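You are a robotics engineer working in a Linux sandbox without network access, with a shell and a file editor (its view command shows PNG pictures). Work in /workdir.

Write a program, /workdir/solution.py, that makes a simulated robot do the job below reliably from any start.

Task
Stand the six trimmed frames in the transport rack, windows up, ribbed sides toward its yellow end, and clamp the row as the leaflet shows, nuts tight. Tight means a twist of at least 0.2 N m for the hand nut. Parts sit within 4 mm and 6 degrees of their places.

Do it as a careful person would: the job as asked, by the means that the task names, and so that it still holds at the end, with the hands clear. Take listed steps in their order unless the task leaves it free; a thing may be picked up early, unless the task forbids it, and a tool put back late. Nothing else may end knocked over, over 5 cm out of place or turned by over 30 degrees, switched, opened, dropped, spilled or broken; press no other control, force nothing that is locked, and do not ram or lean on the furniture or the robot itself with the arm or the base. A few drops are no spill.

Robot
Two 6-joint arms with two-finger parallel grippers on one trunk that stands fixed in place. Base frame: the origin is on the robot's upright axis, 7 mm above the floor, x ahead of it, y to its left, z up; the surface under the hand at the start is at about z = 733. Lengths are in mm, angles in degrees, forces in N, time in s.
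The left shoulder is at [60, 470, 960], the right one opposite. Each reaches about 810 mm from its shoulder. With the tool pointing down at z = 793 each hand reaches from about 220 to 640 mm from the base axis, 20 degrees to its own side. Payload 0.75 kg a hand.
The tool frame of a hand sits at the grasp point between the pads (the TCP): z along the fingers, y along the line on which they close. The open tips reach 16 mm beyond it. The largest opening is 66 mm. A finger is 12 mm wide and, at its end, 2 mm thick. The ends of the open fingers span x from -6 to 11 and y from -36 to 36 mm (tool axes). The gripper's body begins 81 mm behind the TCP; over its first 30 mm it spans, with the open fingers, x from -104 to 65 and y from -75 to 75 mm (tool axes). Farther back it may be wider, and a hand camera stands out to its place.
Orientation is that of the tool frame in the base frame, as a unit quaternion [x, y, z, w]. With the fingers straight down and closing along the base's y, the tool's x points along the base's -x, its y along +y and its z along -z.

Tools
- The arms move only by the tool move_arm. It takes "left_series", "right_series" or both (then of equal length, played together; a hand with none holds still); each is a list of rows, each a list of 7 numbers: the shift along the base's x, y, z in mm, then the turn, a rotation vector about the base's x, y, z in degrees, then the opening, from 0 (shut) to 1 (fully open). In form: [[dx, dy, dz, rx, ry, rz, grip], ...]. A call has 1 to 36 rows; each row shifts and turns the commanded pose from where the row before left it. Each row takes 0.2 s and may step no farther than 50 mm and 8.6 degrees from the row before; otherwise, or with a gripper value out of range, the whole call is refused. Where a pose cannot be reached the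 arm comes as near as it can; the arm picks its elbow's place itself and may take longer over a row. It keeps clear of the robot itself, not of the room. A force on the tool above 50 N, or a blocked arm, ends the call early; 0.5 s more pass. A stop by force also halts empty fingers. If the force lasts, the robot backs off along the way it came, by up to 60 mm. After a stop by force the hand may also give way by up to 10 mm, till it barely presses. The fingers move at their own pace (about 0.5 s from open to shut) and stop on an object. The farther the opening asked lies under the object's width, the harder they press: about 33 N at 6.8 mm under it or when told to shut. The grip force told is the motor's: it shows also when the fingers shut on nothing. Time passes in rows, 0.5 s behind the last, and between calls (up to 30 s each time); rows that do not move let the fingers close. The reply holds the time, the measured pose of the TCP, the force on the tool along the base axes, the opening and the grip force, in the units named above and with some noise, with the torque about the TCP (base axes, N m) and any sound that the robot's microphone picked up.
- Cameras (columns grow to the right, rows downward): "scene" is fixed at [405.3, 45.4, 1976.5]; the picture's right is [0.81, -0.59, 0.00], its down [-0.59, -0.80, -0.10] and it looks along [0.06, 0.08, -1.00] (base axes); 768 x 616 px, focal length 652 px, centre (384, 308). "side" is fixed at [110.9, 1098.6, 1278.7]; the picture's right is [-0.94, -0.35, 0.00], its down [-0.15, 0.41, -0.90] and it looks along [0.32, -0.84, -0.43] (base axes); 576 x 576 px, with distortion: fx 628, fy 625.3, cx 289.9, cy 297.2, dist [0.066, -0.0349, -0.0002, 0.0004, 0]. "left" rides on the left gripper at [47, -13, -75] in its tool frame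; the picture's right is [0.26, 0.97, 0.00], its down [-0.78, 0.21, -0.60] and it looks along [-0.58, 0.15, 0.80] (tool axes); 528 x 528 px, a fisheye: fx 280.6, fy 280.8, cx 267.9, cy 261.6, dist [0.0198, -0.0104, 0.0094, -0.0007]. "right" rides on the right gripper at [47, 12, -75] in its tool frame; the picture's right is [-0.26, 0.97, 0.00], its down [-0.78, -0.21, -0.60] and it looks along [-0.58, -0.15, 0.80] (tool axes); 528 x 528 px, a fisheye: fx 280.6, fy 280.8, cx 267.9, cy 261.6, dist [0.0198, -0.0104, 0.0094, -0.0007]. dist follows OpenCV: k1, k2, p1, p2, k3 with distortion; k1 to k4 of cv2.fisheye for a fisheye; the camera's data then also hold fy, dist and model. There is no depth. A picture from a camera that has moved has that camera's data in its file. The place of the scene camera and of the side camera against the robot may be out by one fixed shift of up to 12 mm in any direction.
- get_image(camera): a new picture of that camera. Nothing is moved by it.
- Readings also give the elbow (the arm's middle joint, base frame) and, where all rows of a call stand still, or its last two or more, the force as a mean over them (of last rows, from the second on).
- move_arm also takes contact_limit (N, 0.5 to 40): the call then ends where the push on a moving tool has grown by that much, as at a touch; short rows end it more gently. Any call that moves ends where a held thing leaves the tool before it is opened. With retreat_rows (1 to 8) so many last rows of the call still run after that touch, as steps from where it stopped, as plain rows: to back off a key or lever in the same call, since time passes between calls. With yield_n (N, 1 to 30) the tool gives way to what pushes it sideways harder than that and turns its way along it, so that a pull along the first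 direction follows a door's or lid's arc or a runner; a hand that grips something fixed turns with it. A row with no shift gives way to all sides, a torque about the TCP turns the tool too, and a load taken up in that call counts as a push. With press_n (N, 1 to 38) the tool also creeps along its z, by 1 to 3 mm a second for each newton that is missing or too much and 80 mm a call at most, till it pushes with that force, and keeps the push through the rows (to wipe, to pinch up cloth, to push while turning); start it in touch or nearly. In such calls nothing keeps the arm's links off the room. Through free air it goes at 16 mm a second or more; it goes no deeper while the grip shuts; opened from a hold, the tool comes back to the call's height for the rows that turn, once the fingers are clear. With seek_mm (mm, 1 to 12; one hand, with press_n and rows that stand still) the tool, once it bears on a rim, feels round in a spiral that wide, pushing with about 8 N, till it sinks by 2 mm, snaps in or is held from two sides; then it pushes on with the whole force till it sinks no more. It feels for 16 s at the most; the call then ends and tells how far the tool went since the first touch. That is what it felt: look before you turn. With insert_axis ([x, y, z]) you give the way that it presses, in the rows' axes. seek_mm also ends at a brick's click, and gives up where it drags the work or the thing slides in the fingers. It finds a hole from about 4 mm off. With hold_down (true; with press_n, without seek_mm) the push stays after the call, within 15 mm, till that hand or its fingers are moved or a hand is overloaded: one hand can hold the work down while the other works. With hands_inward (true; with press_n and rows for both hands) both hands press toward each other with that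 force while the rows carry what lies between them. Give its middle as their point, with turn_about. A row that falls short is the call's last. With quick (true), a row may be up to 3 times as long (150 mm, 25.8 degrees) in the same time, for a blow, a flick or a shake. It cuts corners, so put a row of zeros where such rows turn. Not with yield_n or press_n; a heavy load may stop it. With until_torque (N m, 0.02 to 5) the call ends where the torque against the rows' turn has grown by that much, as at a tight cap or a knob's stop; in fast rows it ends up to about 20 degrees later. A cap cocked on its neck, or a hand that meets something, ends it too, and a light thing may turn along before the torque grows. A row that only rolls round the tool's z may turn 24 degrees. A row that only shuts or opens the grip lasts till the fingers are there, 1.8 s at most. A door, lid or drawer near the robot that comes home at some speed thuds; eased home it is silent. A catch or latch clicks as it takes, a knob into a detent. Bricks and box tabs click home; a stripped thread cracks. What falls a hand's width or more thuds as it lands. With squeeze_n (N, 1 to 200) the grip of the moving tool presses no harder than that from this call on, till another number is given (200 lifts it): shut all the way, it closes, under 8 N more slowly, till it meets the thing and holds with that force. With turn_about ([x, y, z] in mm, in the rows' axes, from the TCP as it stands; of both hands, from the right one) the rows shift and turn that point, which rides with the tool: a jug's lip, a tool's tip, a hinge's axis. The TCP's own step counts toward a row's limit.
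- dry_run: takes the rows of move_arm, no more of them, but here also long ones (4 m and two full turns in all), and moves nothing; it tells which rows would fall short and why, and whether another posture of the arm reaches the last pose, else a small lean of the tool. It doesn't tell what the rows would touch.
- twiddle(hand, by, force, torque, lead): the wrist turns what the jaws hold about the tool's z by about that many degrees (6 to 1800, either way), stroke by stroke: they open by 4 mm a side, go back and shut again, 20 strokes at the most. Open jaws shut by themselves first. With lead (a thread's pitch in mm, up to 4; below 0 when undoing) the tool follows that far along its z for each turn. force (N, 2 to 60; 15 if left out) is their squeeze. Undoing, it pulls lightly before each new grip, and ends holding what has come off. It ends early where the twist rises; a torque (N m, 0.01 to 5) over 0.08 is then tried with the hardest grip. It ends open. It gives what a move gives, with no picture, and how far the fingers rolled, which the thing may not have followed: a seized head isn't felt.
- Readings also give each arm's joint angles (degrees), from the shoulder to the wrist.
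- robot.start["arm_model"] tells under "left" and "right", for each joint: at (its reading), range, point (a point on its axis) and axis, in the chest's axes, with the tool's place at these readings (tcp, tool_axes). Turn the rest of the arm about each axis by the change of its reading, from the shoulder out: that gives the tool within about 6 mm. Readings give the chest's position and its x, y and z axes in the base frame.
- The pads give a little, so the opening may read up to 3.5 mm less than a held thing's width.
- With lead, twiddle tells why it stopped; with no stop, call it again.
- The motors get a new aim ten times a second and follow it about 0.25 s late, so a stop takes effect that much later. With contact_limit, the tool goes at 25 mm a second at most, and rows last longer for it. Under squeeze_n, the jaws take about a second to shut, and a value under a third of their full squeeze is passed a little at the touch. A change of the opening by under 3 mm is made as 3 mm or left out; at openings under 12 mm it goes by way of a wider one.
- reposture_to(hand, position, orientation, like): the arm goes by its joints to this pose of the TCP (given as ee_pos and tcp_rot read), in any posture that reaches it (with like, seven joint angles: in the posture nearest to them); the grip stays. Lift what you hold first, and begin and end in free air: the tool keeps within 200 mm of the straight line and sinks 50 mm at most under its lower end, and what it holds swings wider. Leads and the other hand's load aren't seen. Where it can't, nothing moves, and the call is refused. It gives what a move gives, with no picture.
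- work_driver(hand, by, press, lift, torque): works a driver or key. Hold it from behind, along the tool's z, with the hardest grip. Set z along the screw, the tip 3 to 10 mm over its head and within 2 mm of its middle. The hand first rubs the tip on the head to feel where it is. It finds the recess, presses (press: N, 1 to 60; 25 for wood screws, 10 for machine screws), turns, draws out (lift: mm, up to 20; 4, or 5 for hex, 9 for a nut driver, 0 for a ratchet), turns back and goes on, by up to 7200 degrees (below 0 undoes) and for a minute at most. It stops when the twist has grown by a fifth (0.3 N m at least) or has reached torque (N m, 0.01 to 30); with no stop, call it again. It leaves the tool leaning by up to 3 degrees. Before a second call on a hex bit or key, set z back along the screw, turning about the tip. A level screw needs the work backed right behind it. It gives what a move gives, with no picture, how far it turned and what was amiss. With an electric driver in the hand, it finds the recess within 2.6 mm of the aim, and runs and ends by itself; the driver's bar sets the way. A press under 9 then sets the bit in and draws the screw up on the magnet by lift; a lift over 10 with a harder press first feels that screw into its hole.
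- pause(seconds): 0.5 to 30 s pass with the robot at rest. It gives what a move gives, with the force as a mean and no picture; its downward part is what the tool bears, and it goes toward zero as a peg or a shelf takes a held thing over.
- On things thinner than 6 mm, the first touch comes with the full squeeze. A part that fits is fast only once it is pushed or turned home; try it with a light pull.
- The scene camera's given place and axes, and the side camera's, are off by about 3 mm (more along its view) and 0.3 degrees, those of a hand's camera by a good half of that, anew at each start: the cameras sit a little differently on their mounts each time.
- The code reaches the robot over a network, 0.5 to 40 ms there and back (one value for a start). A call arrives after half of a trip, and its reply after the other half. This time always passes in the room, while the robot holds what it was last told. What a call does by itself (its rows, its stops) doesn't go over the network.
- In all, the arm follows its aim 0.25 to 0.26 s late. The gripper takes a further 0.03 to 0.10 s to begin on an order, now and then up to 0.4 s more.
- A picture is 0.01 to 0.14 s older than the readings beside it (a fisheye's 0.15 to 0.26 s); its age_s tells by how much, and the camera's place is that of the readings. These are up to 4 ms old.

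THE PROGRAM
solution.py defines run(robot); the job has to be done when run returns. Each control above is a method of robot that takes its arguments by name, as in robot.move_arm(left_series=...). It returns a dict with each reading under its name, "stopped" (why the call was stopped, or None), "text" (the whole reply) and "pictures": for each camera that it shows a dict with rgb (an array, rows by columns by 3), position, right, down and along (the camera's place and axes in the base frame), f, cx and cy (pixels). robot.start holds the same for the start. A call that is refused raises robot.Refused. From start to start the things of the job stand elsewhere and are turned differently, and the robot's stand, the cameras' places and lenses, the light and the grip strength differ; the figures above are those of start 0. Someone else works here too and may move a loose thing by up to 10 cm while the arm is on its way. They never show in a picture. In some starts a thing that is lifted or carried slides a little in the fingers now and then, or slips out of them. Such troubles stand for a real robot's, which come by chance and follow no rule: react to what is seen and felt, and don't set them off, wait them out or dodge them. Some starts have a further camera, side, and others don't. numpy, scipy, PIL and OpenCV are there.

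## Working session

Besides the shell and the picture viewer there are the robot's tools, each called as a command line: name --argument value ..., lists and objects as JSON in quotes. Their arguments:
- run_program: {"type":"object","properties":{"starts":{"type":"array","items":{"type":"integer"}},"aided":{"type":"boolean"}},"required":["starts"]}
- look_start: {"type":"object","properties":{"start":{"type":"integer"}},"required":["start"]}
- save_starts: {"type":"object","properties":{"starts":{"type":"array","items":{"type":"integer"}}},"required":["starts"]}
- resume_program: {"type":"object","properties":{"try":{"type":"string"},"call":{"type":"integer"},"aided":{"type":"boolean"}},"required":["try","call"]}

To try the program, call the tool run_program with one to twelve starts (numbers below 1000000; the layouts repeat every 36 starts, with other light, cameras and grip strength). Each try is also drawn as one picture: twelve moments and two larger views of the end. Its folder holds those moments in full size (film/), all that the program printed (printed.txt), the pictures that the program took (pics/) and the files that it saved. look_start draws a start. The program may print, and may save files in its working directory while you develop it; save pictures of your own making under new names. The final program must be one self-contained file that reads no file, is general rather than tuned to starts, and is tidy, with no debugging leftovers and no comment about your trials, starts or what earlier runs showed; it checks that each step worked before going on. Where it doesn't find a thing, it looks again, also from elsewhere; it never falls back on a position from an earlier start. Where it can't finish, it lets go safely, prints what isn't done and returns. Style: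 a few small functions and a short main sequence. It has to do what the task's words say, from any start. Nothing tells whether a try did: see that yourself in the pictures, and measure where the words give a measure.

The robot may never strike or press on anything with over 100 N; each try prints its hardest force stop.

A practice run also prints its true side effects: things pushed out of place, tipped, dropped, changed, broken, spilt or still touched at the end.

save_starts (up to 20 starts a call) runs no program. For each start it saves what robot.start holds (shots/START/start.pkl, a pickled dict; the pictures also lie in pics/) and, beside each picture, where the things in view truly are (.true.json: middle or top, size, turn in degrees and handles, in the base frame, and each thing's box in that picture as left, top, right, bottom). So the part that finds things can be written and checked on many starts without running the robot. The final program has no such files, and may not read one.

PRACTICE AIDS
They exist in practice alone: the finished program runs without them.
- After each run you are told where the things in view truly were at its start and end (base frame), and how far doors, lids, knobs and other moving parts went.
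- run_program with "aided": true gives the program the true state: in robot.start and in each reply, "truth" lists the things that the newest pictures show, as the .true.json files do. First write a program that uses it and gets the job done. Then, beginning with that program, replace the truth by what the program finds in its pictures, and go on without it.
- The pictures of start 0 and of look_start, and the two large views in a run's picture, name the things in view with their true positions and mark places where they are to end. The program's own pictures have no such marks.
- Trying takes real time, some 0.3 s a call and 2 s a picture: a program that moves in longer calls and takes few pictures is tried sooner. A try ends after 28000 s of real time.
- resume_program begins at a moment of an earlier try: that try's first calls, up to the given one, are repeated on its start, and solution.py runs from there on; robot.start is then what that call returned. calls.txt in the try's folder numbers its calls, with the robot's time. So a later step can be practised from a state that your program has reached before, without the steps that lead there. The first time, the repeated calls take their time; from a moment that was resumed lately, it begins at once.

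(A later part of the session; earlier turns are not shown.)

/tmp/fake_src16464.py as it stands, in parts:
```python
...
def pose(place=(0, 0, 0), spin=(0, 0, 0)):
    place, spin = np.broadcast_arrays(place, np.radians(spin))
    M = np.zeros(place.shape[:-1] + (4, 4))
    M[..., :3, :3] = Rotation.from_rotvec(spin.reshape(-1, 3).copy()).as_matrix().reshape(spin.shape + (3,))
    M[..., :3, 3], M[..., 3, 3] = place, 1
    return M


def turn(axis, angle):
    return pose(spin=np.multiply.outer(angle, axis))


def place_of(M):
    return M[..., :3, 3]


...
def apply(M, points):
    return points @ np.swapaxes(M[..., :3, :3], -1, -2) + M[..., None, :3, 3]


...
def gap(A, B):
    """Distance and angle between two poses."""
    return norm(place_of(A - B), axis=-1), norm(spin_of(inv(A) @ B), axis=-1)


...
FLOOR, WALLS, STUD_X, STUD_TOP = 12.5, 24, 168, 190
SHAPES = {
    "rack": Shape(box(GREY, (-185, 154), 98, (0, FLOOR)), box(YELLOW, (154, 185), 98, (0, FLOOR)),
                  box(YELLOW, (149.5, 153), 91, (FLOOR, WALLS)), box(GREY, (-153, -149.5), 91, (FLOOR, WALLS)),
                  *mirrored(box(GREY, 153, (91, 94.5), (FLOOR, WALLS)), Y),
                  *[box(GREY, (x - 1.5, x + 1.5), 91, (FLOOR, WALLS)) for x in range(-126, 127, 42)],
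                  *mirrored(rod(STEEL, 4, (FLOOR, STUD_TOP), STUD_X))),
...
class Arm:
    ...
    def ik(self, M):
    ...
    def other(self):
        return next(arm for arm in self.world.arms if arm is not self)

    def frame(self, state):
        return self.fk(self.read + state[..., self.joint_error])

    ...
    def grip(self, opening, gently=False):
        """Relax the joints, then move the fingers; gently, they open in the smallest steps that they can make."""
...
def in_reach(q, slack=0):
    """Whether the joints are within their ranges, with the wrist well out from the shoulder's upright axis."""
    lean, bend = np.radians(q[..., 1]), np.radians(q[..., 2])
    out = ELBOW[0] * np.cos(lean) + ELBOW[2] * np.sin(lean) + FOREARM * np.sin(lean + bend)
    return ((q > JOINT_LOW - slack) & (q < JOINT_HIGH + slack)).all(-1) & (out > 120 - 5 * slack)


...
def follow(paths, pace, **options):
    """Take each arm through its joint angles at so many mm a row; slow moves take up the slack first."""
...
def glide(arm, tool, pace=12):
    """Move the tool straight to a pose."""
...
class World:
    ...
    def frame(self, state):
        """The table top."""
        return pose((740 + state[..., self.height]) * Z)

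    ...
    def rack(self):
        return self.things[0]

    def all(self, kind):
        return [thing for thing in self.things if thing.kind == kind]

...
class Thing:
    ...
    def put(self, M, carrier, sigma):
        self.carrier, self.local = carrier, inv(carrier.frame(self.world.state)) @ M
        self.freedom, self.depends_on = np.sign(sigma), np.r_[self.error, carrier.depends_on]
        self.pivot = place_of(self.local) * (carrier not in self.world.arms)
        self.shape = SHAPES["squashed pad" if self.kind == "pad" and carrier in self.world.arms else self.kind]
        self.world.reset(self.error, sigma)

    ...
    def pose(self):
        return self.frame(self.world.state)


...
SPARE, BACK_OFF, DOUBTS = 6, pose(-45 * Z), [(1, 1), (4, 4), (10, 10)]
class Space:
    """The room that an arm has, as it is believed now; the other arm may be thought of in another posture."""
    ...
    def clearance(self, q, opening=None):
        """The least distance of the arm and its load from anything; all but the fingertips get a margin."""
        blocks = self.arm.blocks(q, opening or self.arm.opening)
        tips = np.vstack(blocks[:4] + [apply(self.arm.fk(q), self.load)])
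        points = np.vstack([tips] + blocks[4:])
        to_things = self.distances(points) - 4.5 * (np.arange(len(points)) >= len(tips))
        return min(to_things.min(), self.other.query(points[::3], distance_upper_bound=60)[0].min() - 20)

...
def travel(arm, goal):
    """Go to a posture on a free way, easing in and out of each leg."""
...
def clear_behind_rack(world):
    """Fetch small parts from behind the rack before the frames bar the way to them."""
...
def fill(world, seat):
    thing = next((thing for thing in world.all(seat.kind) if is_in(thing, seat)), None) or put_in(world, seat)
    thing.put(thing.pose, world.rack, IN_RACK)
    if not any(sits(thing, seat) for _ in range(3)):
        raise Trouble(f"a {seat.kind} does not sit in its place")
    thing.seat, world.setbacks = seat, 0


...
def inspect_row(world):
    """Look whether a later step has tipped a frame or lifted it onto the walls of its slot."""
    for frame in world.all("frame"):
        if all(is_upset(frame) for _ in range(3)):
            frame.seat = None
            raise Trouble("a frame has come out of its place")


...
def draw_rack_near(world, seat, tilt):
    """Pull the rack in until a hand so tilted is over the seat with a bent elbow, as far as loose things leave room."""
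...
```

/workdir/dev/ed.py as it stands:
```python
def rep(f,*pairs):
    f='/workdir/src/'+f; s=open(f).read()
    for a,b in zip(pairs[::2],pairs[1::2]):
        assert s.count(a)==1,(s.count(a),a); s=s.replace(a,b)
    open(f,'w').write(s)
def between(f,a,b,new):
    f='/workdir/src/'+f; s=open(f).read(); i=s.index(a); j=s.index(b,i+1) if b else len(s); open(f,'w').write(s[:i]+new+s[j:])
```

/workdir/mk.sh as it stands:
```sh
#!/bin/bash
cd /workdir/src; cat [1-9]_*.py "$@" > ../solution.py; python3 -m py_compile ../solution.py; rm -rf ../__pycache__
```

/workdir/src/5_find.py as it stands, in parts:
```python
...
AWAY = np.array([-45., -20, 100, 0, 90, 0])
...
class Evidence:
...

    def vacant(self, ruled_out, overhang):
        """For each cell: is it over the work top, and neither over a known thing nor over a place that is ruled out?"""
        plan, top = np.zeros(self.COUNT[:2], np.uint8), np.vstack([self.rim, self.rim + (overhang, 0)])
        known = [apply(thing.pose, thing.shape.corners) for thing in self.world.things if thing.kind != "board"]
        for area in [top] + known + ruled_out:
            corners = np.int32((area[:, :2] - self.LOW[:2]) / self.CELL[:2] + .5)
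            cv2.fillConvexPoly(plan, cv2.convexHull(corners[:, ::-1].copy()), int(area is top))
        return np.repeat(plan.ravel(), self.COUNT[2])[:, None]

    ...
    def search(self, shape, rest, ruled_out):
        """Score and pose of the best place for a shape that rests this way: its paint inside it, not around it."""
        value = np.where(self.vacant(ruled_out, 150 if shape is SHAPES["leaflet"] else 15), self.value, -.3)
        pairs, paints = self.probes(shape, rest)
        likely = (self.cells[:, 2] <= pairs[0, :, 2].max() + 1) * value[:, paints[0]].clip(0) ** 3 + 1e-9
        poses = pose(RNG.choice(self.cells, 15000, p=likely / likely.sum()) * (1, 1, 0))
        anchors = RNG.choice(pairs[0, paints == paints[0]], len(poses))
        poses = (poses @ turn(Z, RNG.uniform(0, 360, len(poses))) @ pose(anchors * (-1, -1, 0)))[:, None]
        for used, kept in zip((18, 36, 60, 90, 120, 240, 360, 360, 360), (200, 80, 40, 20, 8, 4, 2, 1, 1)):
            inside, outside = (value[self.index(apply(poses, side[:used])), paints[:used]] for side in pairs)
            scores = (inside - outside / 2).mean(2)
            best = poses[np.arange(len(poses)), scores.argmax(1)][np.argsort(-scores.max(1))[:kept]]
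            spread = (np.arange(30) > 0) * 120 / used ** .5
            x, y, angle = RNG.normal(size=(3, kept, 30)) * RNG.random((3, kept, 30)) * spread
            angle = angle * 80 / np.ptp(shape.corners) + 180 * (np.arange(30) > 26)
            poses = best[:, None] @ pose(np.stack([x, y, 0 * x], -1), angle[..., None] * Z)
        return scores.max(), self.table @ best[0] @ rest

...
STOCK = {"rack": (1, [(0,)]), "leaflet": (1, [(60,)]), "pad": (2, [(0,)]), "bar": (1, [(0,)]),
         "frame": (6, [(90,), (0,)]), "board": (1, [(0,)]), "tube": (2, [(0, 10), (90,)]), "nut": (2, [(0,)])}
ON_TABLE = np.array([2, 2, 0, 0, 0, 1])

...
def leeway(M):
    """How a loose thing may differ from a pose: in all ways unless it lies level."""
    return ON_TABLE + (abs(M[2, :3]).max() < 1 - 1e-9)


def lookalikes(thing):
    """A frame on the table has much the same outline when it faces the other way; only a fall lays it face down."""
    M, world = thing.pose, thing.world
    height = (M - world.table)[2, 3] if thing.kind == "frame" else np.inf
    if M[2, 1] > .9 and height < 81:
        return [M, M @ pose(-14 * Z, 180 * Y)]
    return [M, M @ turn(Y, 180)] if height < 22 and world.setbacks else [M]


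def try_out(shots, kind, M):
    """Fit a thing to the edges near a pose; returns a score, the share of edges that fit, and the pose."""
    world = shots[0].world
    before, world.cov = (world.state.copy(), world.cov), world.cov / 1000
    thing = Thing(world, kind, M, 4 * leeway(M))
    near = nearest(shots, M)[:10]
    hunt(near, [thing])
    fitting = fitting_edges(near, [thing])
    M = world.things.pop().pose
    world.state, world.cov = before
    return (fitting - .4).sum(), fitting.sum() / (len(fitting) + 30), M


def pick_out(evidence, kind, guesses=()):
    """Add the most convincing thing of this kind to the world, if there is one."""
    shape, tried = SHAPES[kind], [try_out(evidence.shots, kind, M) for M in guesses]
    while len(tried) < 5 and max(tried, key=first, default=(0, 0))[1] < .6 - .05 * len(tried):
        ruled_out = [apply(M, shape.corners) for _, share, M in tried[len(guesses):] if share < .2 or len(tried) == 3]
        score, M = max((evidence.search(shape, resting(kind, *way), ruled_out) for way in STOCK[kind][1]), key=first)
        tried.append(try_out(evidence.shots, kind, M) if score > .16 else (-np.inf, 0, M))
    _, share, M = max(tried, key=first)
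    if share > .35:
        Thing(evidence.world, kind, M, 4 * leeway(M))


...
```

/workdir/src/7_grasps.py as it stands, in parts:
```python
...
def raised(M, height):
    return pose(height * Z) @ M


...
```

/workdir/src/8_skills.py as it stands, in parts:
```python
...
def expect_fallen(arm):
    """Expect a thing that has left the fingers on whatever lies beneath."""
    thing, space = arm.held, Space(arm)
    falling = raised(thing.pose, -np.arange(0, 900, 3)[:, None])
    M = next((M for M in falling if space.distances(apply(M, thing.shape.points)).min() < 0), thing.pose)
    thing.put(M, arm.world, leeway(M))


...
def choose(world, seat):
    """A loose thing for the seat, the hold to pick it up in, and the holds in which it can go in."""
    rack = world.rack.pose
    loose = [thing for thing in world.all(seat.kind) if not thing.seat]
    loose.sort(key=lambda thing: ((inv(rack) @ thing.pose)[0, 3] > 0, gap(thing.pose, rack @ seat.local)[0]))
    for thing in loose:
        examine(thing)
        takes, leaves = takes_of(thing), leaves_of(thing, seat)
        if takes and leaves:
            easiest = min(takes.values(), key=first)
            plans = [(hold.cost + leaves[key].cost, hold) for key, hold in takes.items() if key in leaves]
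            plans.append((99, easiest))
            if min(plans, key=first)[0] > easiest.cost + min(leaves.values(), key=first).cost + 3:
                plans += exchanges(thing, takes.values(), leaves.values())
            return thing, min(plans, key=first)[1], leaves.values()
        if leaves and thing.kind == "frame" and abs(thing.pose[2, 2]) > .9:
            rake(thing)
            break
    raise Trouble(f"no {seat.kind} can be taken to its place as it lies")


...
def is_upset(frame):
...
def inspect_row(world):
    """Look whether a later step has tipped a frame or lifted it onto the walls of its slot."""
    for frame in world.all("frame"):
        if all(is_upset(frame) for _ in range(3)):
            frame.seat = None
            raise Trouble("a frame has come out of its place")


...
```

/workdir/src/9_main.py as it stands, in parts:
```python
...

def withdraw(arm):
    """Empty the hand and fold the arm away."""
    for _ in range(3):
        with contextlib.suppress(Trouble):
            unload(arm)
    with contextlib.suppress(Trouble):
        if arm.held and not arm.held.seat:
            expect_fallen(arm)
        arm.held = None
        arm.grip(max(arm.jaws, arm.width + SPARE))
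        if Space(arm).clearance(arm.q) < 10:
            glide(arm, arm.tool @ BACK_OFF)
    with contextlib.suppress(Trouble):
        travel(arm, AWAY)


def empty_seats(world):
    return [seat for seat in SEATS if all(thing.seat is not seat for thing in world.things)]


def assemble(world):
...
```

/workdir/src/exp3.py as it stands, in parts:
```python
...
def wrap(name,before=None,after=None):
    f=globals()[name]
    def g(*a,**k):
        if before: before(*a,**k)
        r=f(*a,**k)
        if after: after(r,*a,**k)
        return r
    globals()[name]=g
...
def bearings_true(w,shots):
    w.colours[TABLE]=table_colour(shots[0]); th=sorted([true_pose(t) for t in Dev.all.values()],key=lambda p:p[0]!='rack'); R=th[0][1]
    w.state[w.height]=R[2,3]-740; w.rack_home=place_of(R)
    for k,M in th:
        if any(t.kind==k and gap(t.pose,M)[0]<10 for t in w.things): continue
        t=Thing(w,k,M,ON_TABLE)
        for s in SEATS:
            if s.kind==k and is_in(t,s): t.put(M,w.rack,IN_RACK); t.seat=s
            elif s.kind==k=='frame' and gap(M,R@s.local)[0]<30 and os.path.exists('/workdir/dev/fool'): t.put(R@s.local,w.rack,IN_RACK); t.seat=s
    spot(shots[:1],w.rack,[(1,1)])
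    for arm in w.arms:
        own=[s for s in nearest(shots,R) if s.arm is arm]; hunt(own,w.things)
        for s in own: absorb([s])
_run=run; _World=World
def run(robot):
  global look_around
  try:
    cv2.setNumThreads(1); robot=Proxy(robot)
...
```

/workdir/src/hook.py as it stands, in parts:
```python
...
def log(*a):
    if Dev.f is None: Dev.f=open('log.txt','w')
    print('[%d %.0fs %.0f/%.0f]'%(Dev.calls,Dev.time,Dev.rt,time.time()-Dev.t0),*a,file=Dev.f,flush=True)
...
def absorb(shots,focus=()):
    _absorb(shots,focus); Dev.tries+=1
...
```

View /tmp/m.png

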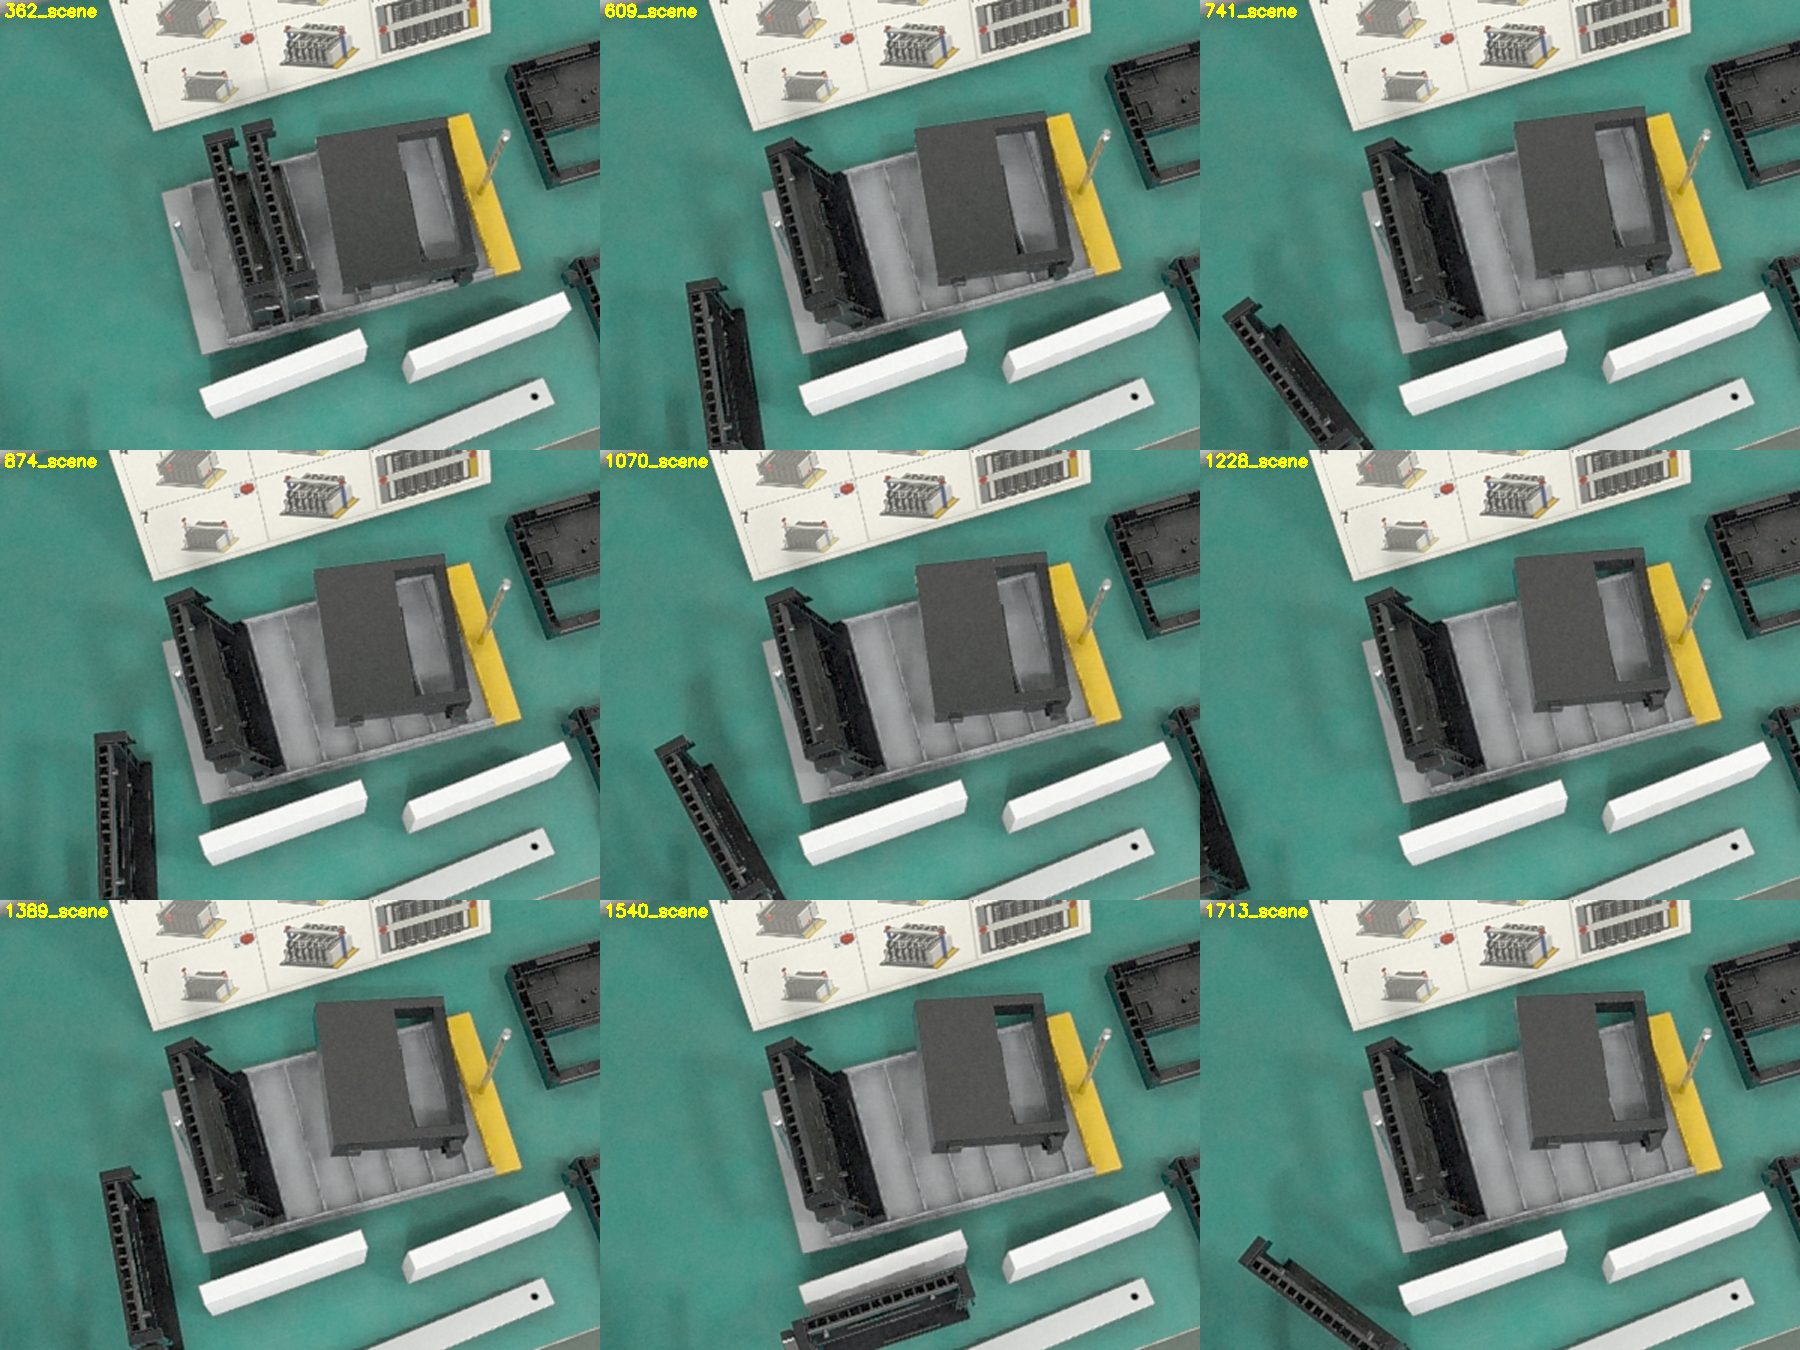

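```bash
cd /workdir; diff -r bak/src12 src; cat src/4_vision.py
```

```text
diff -r bak/src12/7_grasps.py src/7_grasps.py
44c44,46
<     cost = 15 / (q[..., 2] - 18).clip(1) + (q[..., 1] / 66) ** 16 + (q[..., 3] / 200) ** 2 + (q[..., 5] / 190) ** 6
---
>     elbow = q[..., 2].clip(19)
>     cost = 15 / (elbow - 18) + (36 / elbow) ** 12
>     cost += (q[..., 1] / 66) ** 16 + (q[..., 3] / 200) ** 2 + (q[..., 5] / 190) ** 6
diff -r bak/src12/9_main.py src/9_main.py
2a3,5
> SHRUG = np.array([0, -1.7, 0, 0, 1.7, 0])
> 
> 
23c26,27
<             glide(arm, raised(arm.tool, 15 * (Space(arm).clearance(arm.q) < 5)))
---
>             if Space(arm).clearance(arm.q) < 5:
>                 follow({arm: [arm.q + SHRUG]}, 12)
# ---------------------------------------------------------------- what is believed, and pictures

JITTER, POOR_FIT, GOOD_FIT = np.array([.3, .3, .3, .08, .08, .08]), .37, .68


class World:
    """The robot, the things, and a Gaussian belief about everything that is not known exactly."""

    def __init__(self, robot):
        self.robot, self.things, self.colours, self.last_shot = robot, [], COLOURS.copy(), {}
        self.state, self.cov, self.setbacks = np.zeros(0), np.zeros((0, 0)), 0
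        self.height = self.depends_on = self.unknowns([10])
        self.scene_error = self.unknowns([6, 6, 8, .3, .3, .3])
        self.jitters = [self.unknowns(JITTER) for _ in range(3)]
        self.arms = [Arm(self, "left"), Arm(self, "right")]
        self.pose_errors = [self.unknowns(np.zeros(6)) for _ in range(17)]
        self.first_cov = self.cov.copy()

    def unknowns(self, sigma):
        index = len(self.state) + np.arange(len(sigma))
        self.state, self.cov = np.pad(self.state, (0, len(sigma))), np.pad(self.cov, (0, len(sigma)))
        self.reset(index, sigma)
        return index

    def reset(self, index, sigma):
        self.state[index] = self.cov[index] = self.cov[:, index] = 0
        self.loosen(index, sigma)

    def loosen(self, index, sigma):
        self.cov[index, index] += np.square(sigma) + 1e-8

    def frame(self, state):
        """The table top."""
        return pose((740 + state[..., self.height]) * Z)

    @property
    def table(self):
        return self.frame(self.state)

    @property
    def rack(self):
        return self.things[0]

    def all(self, kind):
        return [thing for thing in self.things if thing.kind == kind]

    def solids(self, without=None):
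        fixed = [(SHAPES["table"], self.table), (SHAPES["platform"], pose())]
        return fixed + [(thing.shape, thing.pose) for thing in self.things if thing is not without]


class Thing:
    """A rigid thing that rests on the table or rides on the rack or in a hand."""

    def __init__(self, world, kind, M, sigma):
        self.world, self.kind, self.seat = world, kind, None
        self.error = next(error for error in world.pose_errors if all(error is not t.error for t in world.things))
        self.put(M, world, sigma)
        world.things.append(self)

    def put(self, M, carrier, sigma):
        self.carrier, self.local = carrier, inv(carrier.frame(self.world.state)) @ M
        self.freedom, self.depends_on = np.sign(sigma), np.r_[self.error, carrier.depends_on]
        self.pivot = place_of(self.local) * (carrier not in self.world.arms)
        self.shape = SHAPES["squashed pad" if self.kind == "pad" and carrier in self.world.arms else self.kind]
        self.world.reset(self.error, sigma)

    def doubt(self, shift, angle):
        self.world.loosen(self.error, self.freedom * np.repeat([shift, angle], 3))

    def frame(self, state):
        error = pose(self.pivot + state[..., self.error[:3]], state[..., self.error[3:]]) @ pose(-self.pivot)
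        return self.carrier.frame(state) @ error @ self.local

    @property
    def pose(self):
        return self.frame(self.world.state)


class Shot:
    """A picture with its lens and the arms' postures."""

    def __init__(self, world, arm=None):
        name, at_rest = arm.name if arm else "scene", world.robot.pause(seconds=.5)
        for one in world.arms:
            one.note(at_rest)
        data = world.robot.get_image(camera=name)["pictures"][name]
        self.world, self.arm, self.rgb = world, arm, cv2.GaussianBlur(np.float32(data["rgb"]), (0, 0), .7)
        self.focal, self.centre = np.array([data["f"], data.get("fy", data["f"])]), np.array([data["cx"], data["cy"]])
        self.bulge = [*data["dist"][::-1], 1] if arm else None
        self.told = pose(data["position"], spin_of(np.transpose([data["right"], data["down"], data["along"]])))
        self.postures = {one: (one.read, one.opening) for one in world.arms}
        self.jitter, world.last_shot[arm] = world.jitters[0], self
        self.clear = self.clear_view()

    def imagined(self, q):
        """What this hand's camera would take in from another posture."""
        view, arm = copy.copy(self), self.arm
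        view.postures = {arm: (q - arm.offsets, 66), arm.other: (arm.other.read, arm.other.opening)}
        view.clear = view.clear_view()
        return view

    def distance(self, M):
        """From the hand's camera; the scene camera counts as near to everything."""
        return gap(self.pose, M)[0] if self.arm else 0

    def blurred(self, sigma):
        return cv2.GaussianBlur(self.rgb, (0, 0), sigma)

    def frame(self, state):
        if self.arm:
            error = state[..., self.arm.mount_error]
            nominal = self.arm.fk(self.postures[self.arm][0] + state[..., self.arm.joint_error]) @ self.arm.mount
        else:
            error, nominal = state[..., self.world.scene_error], self.told
        error = error + state[..., self.jitter]
        return nominal @ pose(error[..., :3], error[..., 3:])

    @property
    def pose(self):
        return self.frame(self.world.state)

    def project(self, points):
        """Pixels of points in the camera's frame."""
        radius = np.hypot(points[..., 0], points[..., 1]) + 1e-9
        angle = np.arctan2(radius, points[..., 2]).clip(0, 1.5)
        size = angle * np.polyval(self.bulge, angle ** 2) if self.arm else np.tan(angle)
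        return self.centre + self.focal * points[..., :2] * (size / radius)[..., None]

    def pixels(self, points):
        return self.project(apply(inv(self.pose), points))

    def clear_view(self):
        """1 where neither an arm nor the rim of the lens is in the way."""
        mask = np.full(self.rgb.shape[:2], not self.arm, np.uint8)
        cv2.circle(mask, self.centre.astype(int).tolist(), 295, 1, -1)
        to_camera = inv(self.pose)
        for arm, (read, opening) in self.postures.items():
            for block in arm.blocks(read + arm.offsets, opening):
                local = apply(to_camera, block)
                local = local[(unit(local)[:, 2] > .4) & (local[:, 2] > 12)]
                if len(local):
                    cv2.fillConvexPoly(mask, cv2.convexHull(np.int32(self.project(local))), 0)
        return cv2.erode(mask, np.ones((11, 11)), borderValue=0)


def lookup(image, pixels):
    flat = np.float32(pixels).reshape(-1, 2)
    rows = np.pad(flat, ((0, 512 - len(flat) % 512), (0, 0))).reshape(-1, 512, 2)
    values = cv2.remap(image, rows, None, cv2.INTER_LINEAR).reshape(-1, *image.shape[2:])
    return values[:len(flat)].reshape(pixels.shape[:-1] + image.shape[2:])


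def first_hit(solids, eye, points):
    """Depth and paint of what is seen from the eye toward each point."""
    rays = unit(points - eye)
    depth, paint = np.full(len(rays), 1e5), np.full(len(rays), WALL)
    for shape, M in solids:
        new_depth, new_paint = shape.hit((eye - place_of(M)) @ M[:3, :3], rays @ M[:3, :3])
        depth, paint = np.minimum(depth, new_depth), np.where(new_depth < depth, new_paint, paint)
    return depth, paint


def visible_edges(thing, eye, solids):
    """Edge points of a thing between two paints, neither a black face that mirrors: places, sideways steps, paints."""
    M = thing.pose
    local_eye = (eye - place_of(M)) @ M[:3, :3]
    points, along = thing.shape.edges(local_eye, np.clip(norm(local_eye) / 55, 2, 7))
    distance = norm(points - local_eye, axis=1)
    aside = np.cross(along, unit(points - local_eye))
    steep, aside = norm(aside, axis=1) > .2, unit(aside) * (distance[:, None] / 280).clip(0, 2)
    probes = apply(M, np.vstack([points, points + aside, points - aside]))
    depth, paint = (v.reshape(3, -1) for v in first_hit(solids, eye, probes))
    mirrors = (paint[1:] == BLACK) & (depth[1:] < distance - 3 * norm(aside, axis=1))
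    keep = steep & (depth[0] > distance - .5) & (paint[1] != paint[2]) & ~mirrors.any(0)
    return points[keep], aside[keep], paint[1:, keep]


class Outline:
    """The edges of one thing as one picture should show them; near edges are measured in larger pixels."""

    def __init__(self, shot, thing, solids):
        world, eye, self.shot, self.thing = shot.world, place_of(shot.pose), shot, thing
        self.points, aside, paints = visible_edges(thing, eye, solids)
        places = apply(thing.pose, np.array([self.points, self.points + aside]))
        (here, beside), (a, b) = shot.pixels(places), world.colours[paints]
        self.contrast = unit(unit(a) - unit(b) + (a - b) / norm(a + b, axis=1, keepdims=True))
        self.normals = unit(beside - here) * (180 / norm(places[0] - eye, axis=1, keepdims=True)).clip(1, 3)
        self.shiny = (paints == STEEL).any(0)
        seen = np.flatnonzero((lookup(shot.clear, here) > 0) & (a != b).any(1))
        self.keep(np.sort(seen[np.unique(np.c_[here // 4, self.normals > 0][seen], axis=0, return_index=True)[1]]))
        camera = np.r_[shot.arm.joint_error, shot.arm.mount_error] if shot.arm else world.scene_error
        self.index = np.unique(np.r_[camera, thing.depends_on, shot.jitter])
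        self.trust = 1 / (.5 + len(self.points) / 120)

    def keep(self, some):
        self.points, self.normals = self.points[some], self.normals[some]
        self.contrast, self.shiny = self.contrast[some], self.shiny[some]

    def pixels(self, state):
        return self.shot.project(apply(inv(self.shot.frame(state)) @ self.thing.frame(state), self.points))

    def slopes(self, state):
        """How far each edge moves across itself, in pixels, per unit of each unknown."""
        result = np.zeros((len(self.points), len(state)))
        moved = self.pixels(state + .01 * np.eye(len(state))[self.index]) - self.pixels(state)
        result[:, self.index] = ((moved * self.normals).sum(2) / (self.normals ** 2).sum(1)).T / .01
        return result

    def strength(self, image, pixels, width):
        step = lookup(image, pixels + width * self.normals) - lookup(image, pixels - width * self.normals)
        return np.where(self.shiny, .6 * norm(step, axis=-1), (step * self.contrast).sum(-1))

    def match(self, reach):
        """For each edge point: how far off the picture's edge lies, and whether there is one."""
        shifts, pixels = np.arange(-reach - 1, reach + 1.1, .5), self.pixels(self.shot.world.state)
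        profile = self.strength(self.shot.rgb, pixels + shifts[:, None, None] * self.normals, 1)
        peaks = profile[2:-2] * (profile[2:-2] >= np.maximum(profile[1:-3], profile[3:-1]))
        best = (peaks * np.exp(-.5 * (shifts[2:-2, None] / reach) ** 2)).argmax(0) + 2
        before, peak, after = (profile[best + d, np.arange(len(best))] for d in (-2, 0, 2))
        fraction = np.clip(.5 * (after - before) / (2 * peak - before - after).clip(1e-6), -.5, .5)
        return shifts[best] + fraction, peaks.max(0) > 6

    def fitting(self):
        miss, found = self.match(4)
        return found & (abs(miss) < 1.3)


def outlines_of(shots, things):
    solids = shots[0].world.solids()
    outlines = (Outline(shot, thing, solids) for shot in shots for thing in things)
    return [outline for outline in outlines if len(outline.points) >= 8]


def fitting_edges(shots, things):
    return np.concatenate([[], *[outline.fitting() for outline in outlines_of(shots, things)]])


def hunt(shots, things):
    """Shift the belief to where the things fit the blurred pictures best, by a narrowing random search."""
    world, outlines = shots[0].world, outlines_of(shots, things)
    if not outlines:
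        return
    total, (variances, axes) = sum(len(o.points) for o in outlines), np.linalg.eigh(world.cov)
    for outline in outlines:
        outline.keep(slice(None, None, 1 + total // 300))
    root, slopes = axes * np.sqrt(variances.clip(0)), np.vstack([o.slopes(world.state) for o in outlines])
    _, sizes, ways = np.linalg.svd(slopes @ root / len(slopes) ** .5, full_matrices=False)
    root, spread = root @ ways[sizes > .2].T, norm(sizes)
    best, scale = np.zeros((1, root.shape[1])), 1.2
    while scale * spread > 1:
        blur, count = np.clip(scale * spread / 3, 1, 6), int(np.clip(250 * scale * spread, 500, 4000))
        draws = np.vstack([best, RNG.choice(best, count) + scale * RNG.normal(size=(count, root.shape[1]))])
        strengths = [o.strength(o.shot.blurred(blur), o.pixels(world.state + draws @ root.T), blur) for o in outlines]
        cost = (.003 + .5 / total) * (draws ** 2).sum(1) - np.tanh(np.hstack(strengths) / 30).mean(1)
        best, scale = np.pad(draws[np.argsort(cost)[:10]], ((0, 3), (0, 0))), scale * .55
    world.state = world.state + root @ best[0]


def fit_edges(world, outlines, prior, reach):
    """One robust Kalman step from the prior; returns the covariance that goes with it."""
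    if not outlines:
        world.state = prior
        return world.cov
    slopes = np.vstack([o.slopes(world.state) for o in outlines])
    miss, found = np.hstack([o.match(reach) for o in outlines])
    trust = found * np.concatenate([np.full(len(o.points), o.trust) for o in outlines])
    target, left = miss + slopes @ (world.state - prior), miss
    for _ in range(5):
        weighted = slopes.T * trust / (1 + (3 * left / reach) ** 2)
        cov = np.linalg.solve(np.eye(len(prior)) + world.cov @ (weighted @ slopes), world.cov)
        step = cov @ (weighted @ target)
        left = target - slopes @ step
    world.state = prior + step
    return (cov + cov.T) / 2


def absorb(shots, focus=()):
    """Improve the belief by up to three pictures, after a search for the things in focus."""
    world = shots[0].world
    for shot, jitter in zip(shots, world.jitters):
        shot.jitter = jitter
        world.reset(jitter, JITTER)
    for thing in world.things:
        thing.doubt(.12, .04)
    prior = world.state.copy()
    hunt(shots, focus)
    fit_edges(world, outlines_of(shots, world.things), prior, 5)
    outlines = outlines_of(shots, world.things)
    for reach in (3, 2, 2):
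        cov = fit_edges(world, outlines, prior, reach)
        outlines = [outline for outline in outlines if outline.fitting().mean() > POOR_FIT]
    world.cov = cov


def spot(shots, thing, doubts, least=POOR_FIT):
    """Absorb pictures, starting over with the next doubt about the thing until it fits; returns the fit, 0 to 1."""
    world, results = thing.world, []
    before, group = (world.state, world.cov), [one for one in world.things if thing in (one, one.carrier)]
    for attempt, doubt in enumerate(doubts):
        world.state, world.cov = map(np.copy, before)
        thing.doubt(*doubt)
        absorb(shots, group)
        fit = np.mean([.5, *fitting_edges(shots, group)])
        results.append((fit - .1 * attempt, fit, world.state, world.cov))
        if fit > GOOD_FIT:
            break
    _, fit, *after = max(results, key=first)
    world.state, world.cov = after if fit > least else before
    return fit
```

```bash
cd /workdir/src; PYTHONPATH=../dev python3 - <<'E'
from ed import *
rep('5_find.py',
'''    def vacant(self, ruled_out, overhang):
        """For each cell: is it over the work top, and neither over a known thing nor over a place that is ruled out?"""
        plan, top = np.zeros(self.COUNT[:2], np.uint8), np.vstack([self.rim, self.rim + (overhang, 0)])
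        known = [apply(thing.pose, thing.shape.corners) for thing in self.world.things if thing.kind != "board"]
''','''    def vacant(self, ruled_out, overhang, bases):
        """For each cell: is it over the bare work top or one of these bases, and not over a place that is ruled out?"""
        plan, top = np.zeros(self.COUNT[:2], np.uint8), np.vstack([self.rim, self.rim + (overhang, 0)])
        known = [apply(thing.pose, thing.shape.corners) for thing in self.world.things if thing.kind not in bases]
''',
'''        value = np.where(self.vacant(ruled_out, 150 if shape is SHAPES["leaflet"] else 15), self.value, -.3)
''','''        bases = ["board", "rack"] if apply(rest, shape.corners)[:, 2].min() > FLOOR else ["board"]
        value = np.where(self.vacant(ruled_out, 150 if shape is SHAPES["leaflet"] else 15, bases), self.value, -.3)
''',
'''    """A frame on the table has much the same outline when it faces the other way; only a fall lays it face down."""
    M, world = thing.pose, thing.world
    height = (M - world.table)[2, 3] if thing.kind == "frame" else np.inf
    if M[2, 1] > .9 and height < 81:
        return [M, M @ pose(-14 * Z, 180 * Y)]
    return [M, M @ turn(Y, 180)] if height < 22 and world.setbacks else [M]
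''','''    """A loose frame has much the same outline when it faces the other way; only a fall lays it face down."""
    M, world = thing.pose, thing.world
    height = (M - world.table)[2, 3] if thing.kind == "frame" else np.inf
    if M[2, 1] > .9 and height < 81:
        return [M, M @ pose(-14 * Z, 180 * Y)]
    return [M, M @ turn(Y, 180)] if height < WALLS + 22 and world.setbacks else [M]
''',
'''    world.state, world.cov = before
    return (fitting - .4).sum()''','''    world.state, world.cov = before
    fitting *= all(gap(M, other.pose)[0] > 18 for other in world.all(kind) if other.seat)
    return (fitting - .4).sum()''',
'''    shape, tried = SHAPES[kind], [try_out(evidence.shots, kind, M) for M in guesses]
''','''    shape, tried = SHAPES[kind], [try_out(evidence.shots, kind, M) for M in guesses]
    ways = STOCK[kind][1] + [ON_RACK] * (kind == "frame" and evidence.world.setbacks > 0)
''',
'''ruled_out) for way in STOCK[kind][1]), key=first)''','''ruled_out) for way in ways), key=first)''',
'''ON_TABLE = np.array([2, 2, 0, 0, 0, 1])''','''ON_RACK, ON_TABLE = (180, WALLS), np.array([2, 2, 0, 0, 0, 1])''')
rep('5_find.py','ON_RACK, ON_TABLE = (180, WALLS), np.array([2, 2, 0, 0, 0, 1])','TOPPLED = (180, WALLS)\nON_TABLE = np.array([2, 2, 0, 0, 0, 1])','[ON_RACK]','[TOPPLED]')
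rep('8_skills.py','''((inv(rack) @ thing.pose)[0, 3] > 0, gap''','''((inv(rack) @ thing.pose)[0, 3] > STUD_X, gap''',
'''        if all(is_upset(frame) for _ in range(3)):''','''        if frame.seat and all(is_upset(frame) for _ in range(3)):''')
between('9_main.py','def withdraw(arm):','def empty_seats','''def sink(arm):
    """Lower what cannot be put aside onto whatever lies beneath."""
    if arm.held and arm.gripping:
        space, way = Space(arm), arm.ik(raised(arm.tool, -np.arange(0, 600, 4)[:, None]))
        follow({arm: [arm.q, *itertools.takewhile(lambda q: in_reach(q, 6) and space.clearance(q) > 0, way)]}, 12)


def release(arm):
    if arm.held and not arm.held.seat:
        expect_fallen(arm)
    arm.held = None
    arm.grip(max(arm.jaws, arm.width + SPARE))
    if Space(arm).clearance(arm.q) < 10:
        glide(arm, arm.tool @ BACK_OFF)


def withdraw(arm):
    """Empty the hand and fold the arm away."""
    for step in unload, unload, unload, sink, release, lambda arm: travel(arm, AWAY):
        with contextlib.suppress(Trouble):
            step(arm)


''')
E
sed -n 1,85p 9_main.py; cat ../dev/ed.py; cat exp6.py; cat ../dev/looks.txt
```

```text
# ---------------------------------------------------------------- the job

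SHRUG = np.array([0, -1.7, 0, 0, 1.7, 0])


def look_around(world):
    shots = survey(world)
    if any(thing.seat for thing in world.things):
        spot(nearest(shots, world.rack.pose)[:3], world.rack, [(2, 1), (10, 4), (30, 10), (60, 20)])
    else:
        get_bearings(world, shots)
    refit(world, shots)
    find_things(world, shots, STOCK, empty_seats(world)[:1])
    refit(world, shots)
    for kind, (count, _) in STOCK.items():
        if len(world.all(kind)) < count:
            raise Trouble(f"a {kind} is not to be seen")


def unload(arm):
    """Put down what the hand still holds, unless it is well into a seat."""
    thing = arm.held
    if thing and not thing.seat and arm.gripping:
        spot(pictures_of(thing), thing, DOUBTS)
        if not any(is_in(thing, seat, max(4, seat.depth - 5)) for seat in SEATS if seat.kind == thing.kind):
            if Space(arm).clearance(arm.q) < 5:
                follow({arm: [arm.q + SHRUG]}, 12)
            put_aside(arm)


def sink(arm):
    """Lower what cannot be put aside onto whatever lies beneath."""
    if arm.held and arm.gripping:
        space, way = Space(arm), arm.ik(raised(arm.tool, -np.arange(0, 600, 4)[:, None]))
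        follow({arm: [arm.q, *itertools.takewhile(lambda q: in_reach(q, 6) and space.clearance(q) > 0, way)]}, 12)


def release(arm):
    if arm.held and not arm.held.seat:
        expect_fallen(arm)
    arm.held = None
    arm.grip(max(arm.jaws, arm.width + SPARE))
    if Space(arm).clearance(arm.q) < 10:
        glide(arm, arm.tool @ BACK_OFF)


def withdraw(arm):
    """Empty the hand and fold the arm away."""
    for step in unload, unload, unload, sink, release, lambda arm: travel(arm, AWAY):
        with contextlib.suppress(Trouble):
            step(arm)


def empty_seats(world):
    return [seat for seat in SEATS if all(thing.seat is not seat for thing in world.things)]


def assemble(world):
    for seat in empty_seats(world):
        if seat.kind == "frame":
            clear_behind_rack(world)
        if seat.kind == "bar" or seat.kind == "pad" and not any(pad.seat for pad in world.all("pad")):
            inspect_row(world)
        if seat.kind in ("bar", "nut"):
            draw_rack_near(world, seat, 45 if seat.kind == "bar" else 35)
        fill(world, seat)
    for nut in (world.all("nut") * 2)[:3]:
        tighten(nut)
    return_rack(world)


def run(robot):
    world = World(robot)
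    for arm in world.arms:
        arm.resync()
    for _ in range(10):
        try:
            look_around(world)
            assemble(world)
            print("The row is clamped.")
            return
        except (Trouble, robot.Refused) as trouble:
            print("Trouble:", trouble)
            world.setbacks += 1
        finally:
def rep(f,*pairs):
    f='/workdir/src/'+f; s=open(f).read()
    for a,b in zip(pairs[::2],pairs[1::2]):
        assert s.count(a)==1,(s.count(a),a); s=s.replace(a,b)
    open(f,'w').write(s)
def between(f,a,b,new):
    f='/workdir/src/'+f; s=open(f).read(); i=s.index(a); j=s.index(b,i+1) if b else len(s); open(f,'w').write(s[:i]+new+s[j:])
def _stop(w,s):
    if s.kind=='tube': raise RuntimeError
wrap('fill',_stop)
4
```

```bash
cd /workdir/src; PYTHONPATH=../dev python3 - <<'E'
from ed import *
rep('5_find.py','other.pose)[0] > 18 for','other.pose)[0] > 10 for')
between('9_main.py','def assemble(world):','    for nut in (world','''def assemble(world):
    for kind, seats in itertools.groupby(empty_seats(world), key=first):
        if kind in ("frame", "pad", "bar"):
            inspect_row(world)
        for seat in seats:
            if kind == "frame":
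                clear_behind_rack(world)
            if kind in ("bar", "nut"):
                draw_rack_near(world, seat, 45 if kind == "bar" else 35)
            fill(world, seat)
''')
rep('exp3.py','''        for s in own: absorb([s])
''','''        for s in own: absorb([s])
    for t in w.all('frame'):
        if not t.seat and os.path.exists('/workdir/dev/fool2') and (abs(place_of(inv(R)@t.pose)[:2])<(130,60)).all():
            M=w.rack.pose@empty_seats(w)[0].local@turn(X,.5); t.put(M,w,leeway(M)); log('FOOLED')
''')
E
cat > exp6.py <<'E'
def _stop(w,s):
    if len(empty_seats(w))<10: raise RuntimeError
wrap('fill',_stop)
E
cd ..; touch dev/fool2; cat dev/resume.txt; ./mk.sh hook.py exp3.py exp6.py
```

```text
truth
```

resume_program --try "060_start530" --call 318 --aided true

```text
start 530: the program ran to its end; ended at 1327 s after 362 calls; force stops 0; side effects: none; picture: runs/061_start530/film.png
truly, at the start (base frame, mm): transport rack middle [616.0, 55.0, 837.0], turned -98.0 degrees; trimmed frame middle [606.0, 310.0, 817.0], turned 5.0 degrees; trimmed frame middle [631.0, 383.0, 817.0], turned 180.0 degrees; trimmed frame middle [613.0, 450.0, 817.0], turned -2.0 degrees; trimmed frame middle [698.0, 530.0, 817.0], turned -171.0 degrees; trimmed frame middle [394.0, -241.0, 760.0], turned -95.0 degrees; trimmed frame middle [629.0, -289.0, 760.0], turned 83.0 degrees; foam pad middle [483.0, 179.0, 787.0], turned -3.0 degrees; spacer tube middle [450.0, 489.0, 831.0], turned -87.0 degrees; foam pad middle [433.0, -32.0, 787.0], turned -2.0 degrees; spacer tube middle [454.0, 429.0, 831.0], turned -87.0 degrees; hold-down bar middle [362.0, 106.0, 750.0], turned -92.0 degrees; hand nut middle [402.0, 347.0, 750.0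], turned -161.0 degrees; hand nut middle [506.0, 590.0, 750.0], turned 169.0 degrees; peg board middle [452.0, 459.0, 762.0], turned -87.0 degrees
truly, at the end (base frame, mm): transport rack middle [616.0, 55.0, 837.0], turned -98.0 degrees; trimmed frame middle [626.0, 159.0, 830.0], turned -8.0 degrees; trimmed frame middle [620.0, 119.0, 830.0], turned -8.0 degrees; trimmed frame middle [613.0, 77.0, 830.0], turned -9.0 degrees; trimmed frame middle [607.0, 35.0, 830.0], turned -8.0 degrees; trimmed frame middle [394.0, -241.0, 760.0], turned -95.0 degrees; trimmed frame middle [629.0, -289.0, 760.0], turned 83.0 degrees; foam pad middle [483.0, 179.0, 787.0], turned -3.0 degrees; spacer tube middle [450.0, 489.0, 831.0], turned -87.0 degrees; foam pad middle [433.0, -32.0, 787.0], turned -2.0 degrees; spacer tube middle [454.0, 429.0, 831.0], turned -87.0 degrees; hold-down bar middle [362.0, 106.0, 750.0], turned -92.0 degrees; hand nut middle [402.0, 347.0, 750.0], turned -161.0 degrees; hand nut middle [506.0, 590.0, 750.0], turned 169.0 degrees; spacer block middle [480.0, -766.0, 768.0], turned -95.0 degrees; core plate middle [415.0, -896.0, 752.0], turned -95.0 degrees
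Trouble: a leaflet is not to be seen
```

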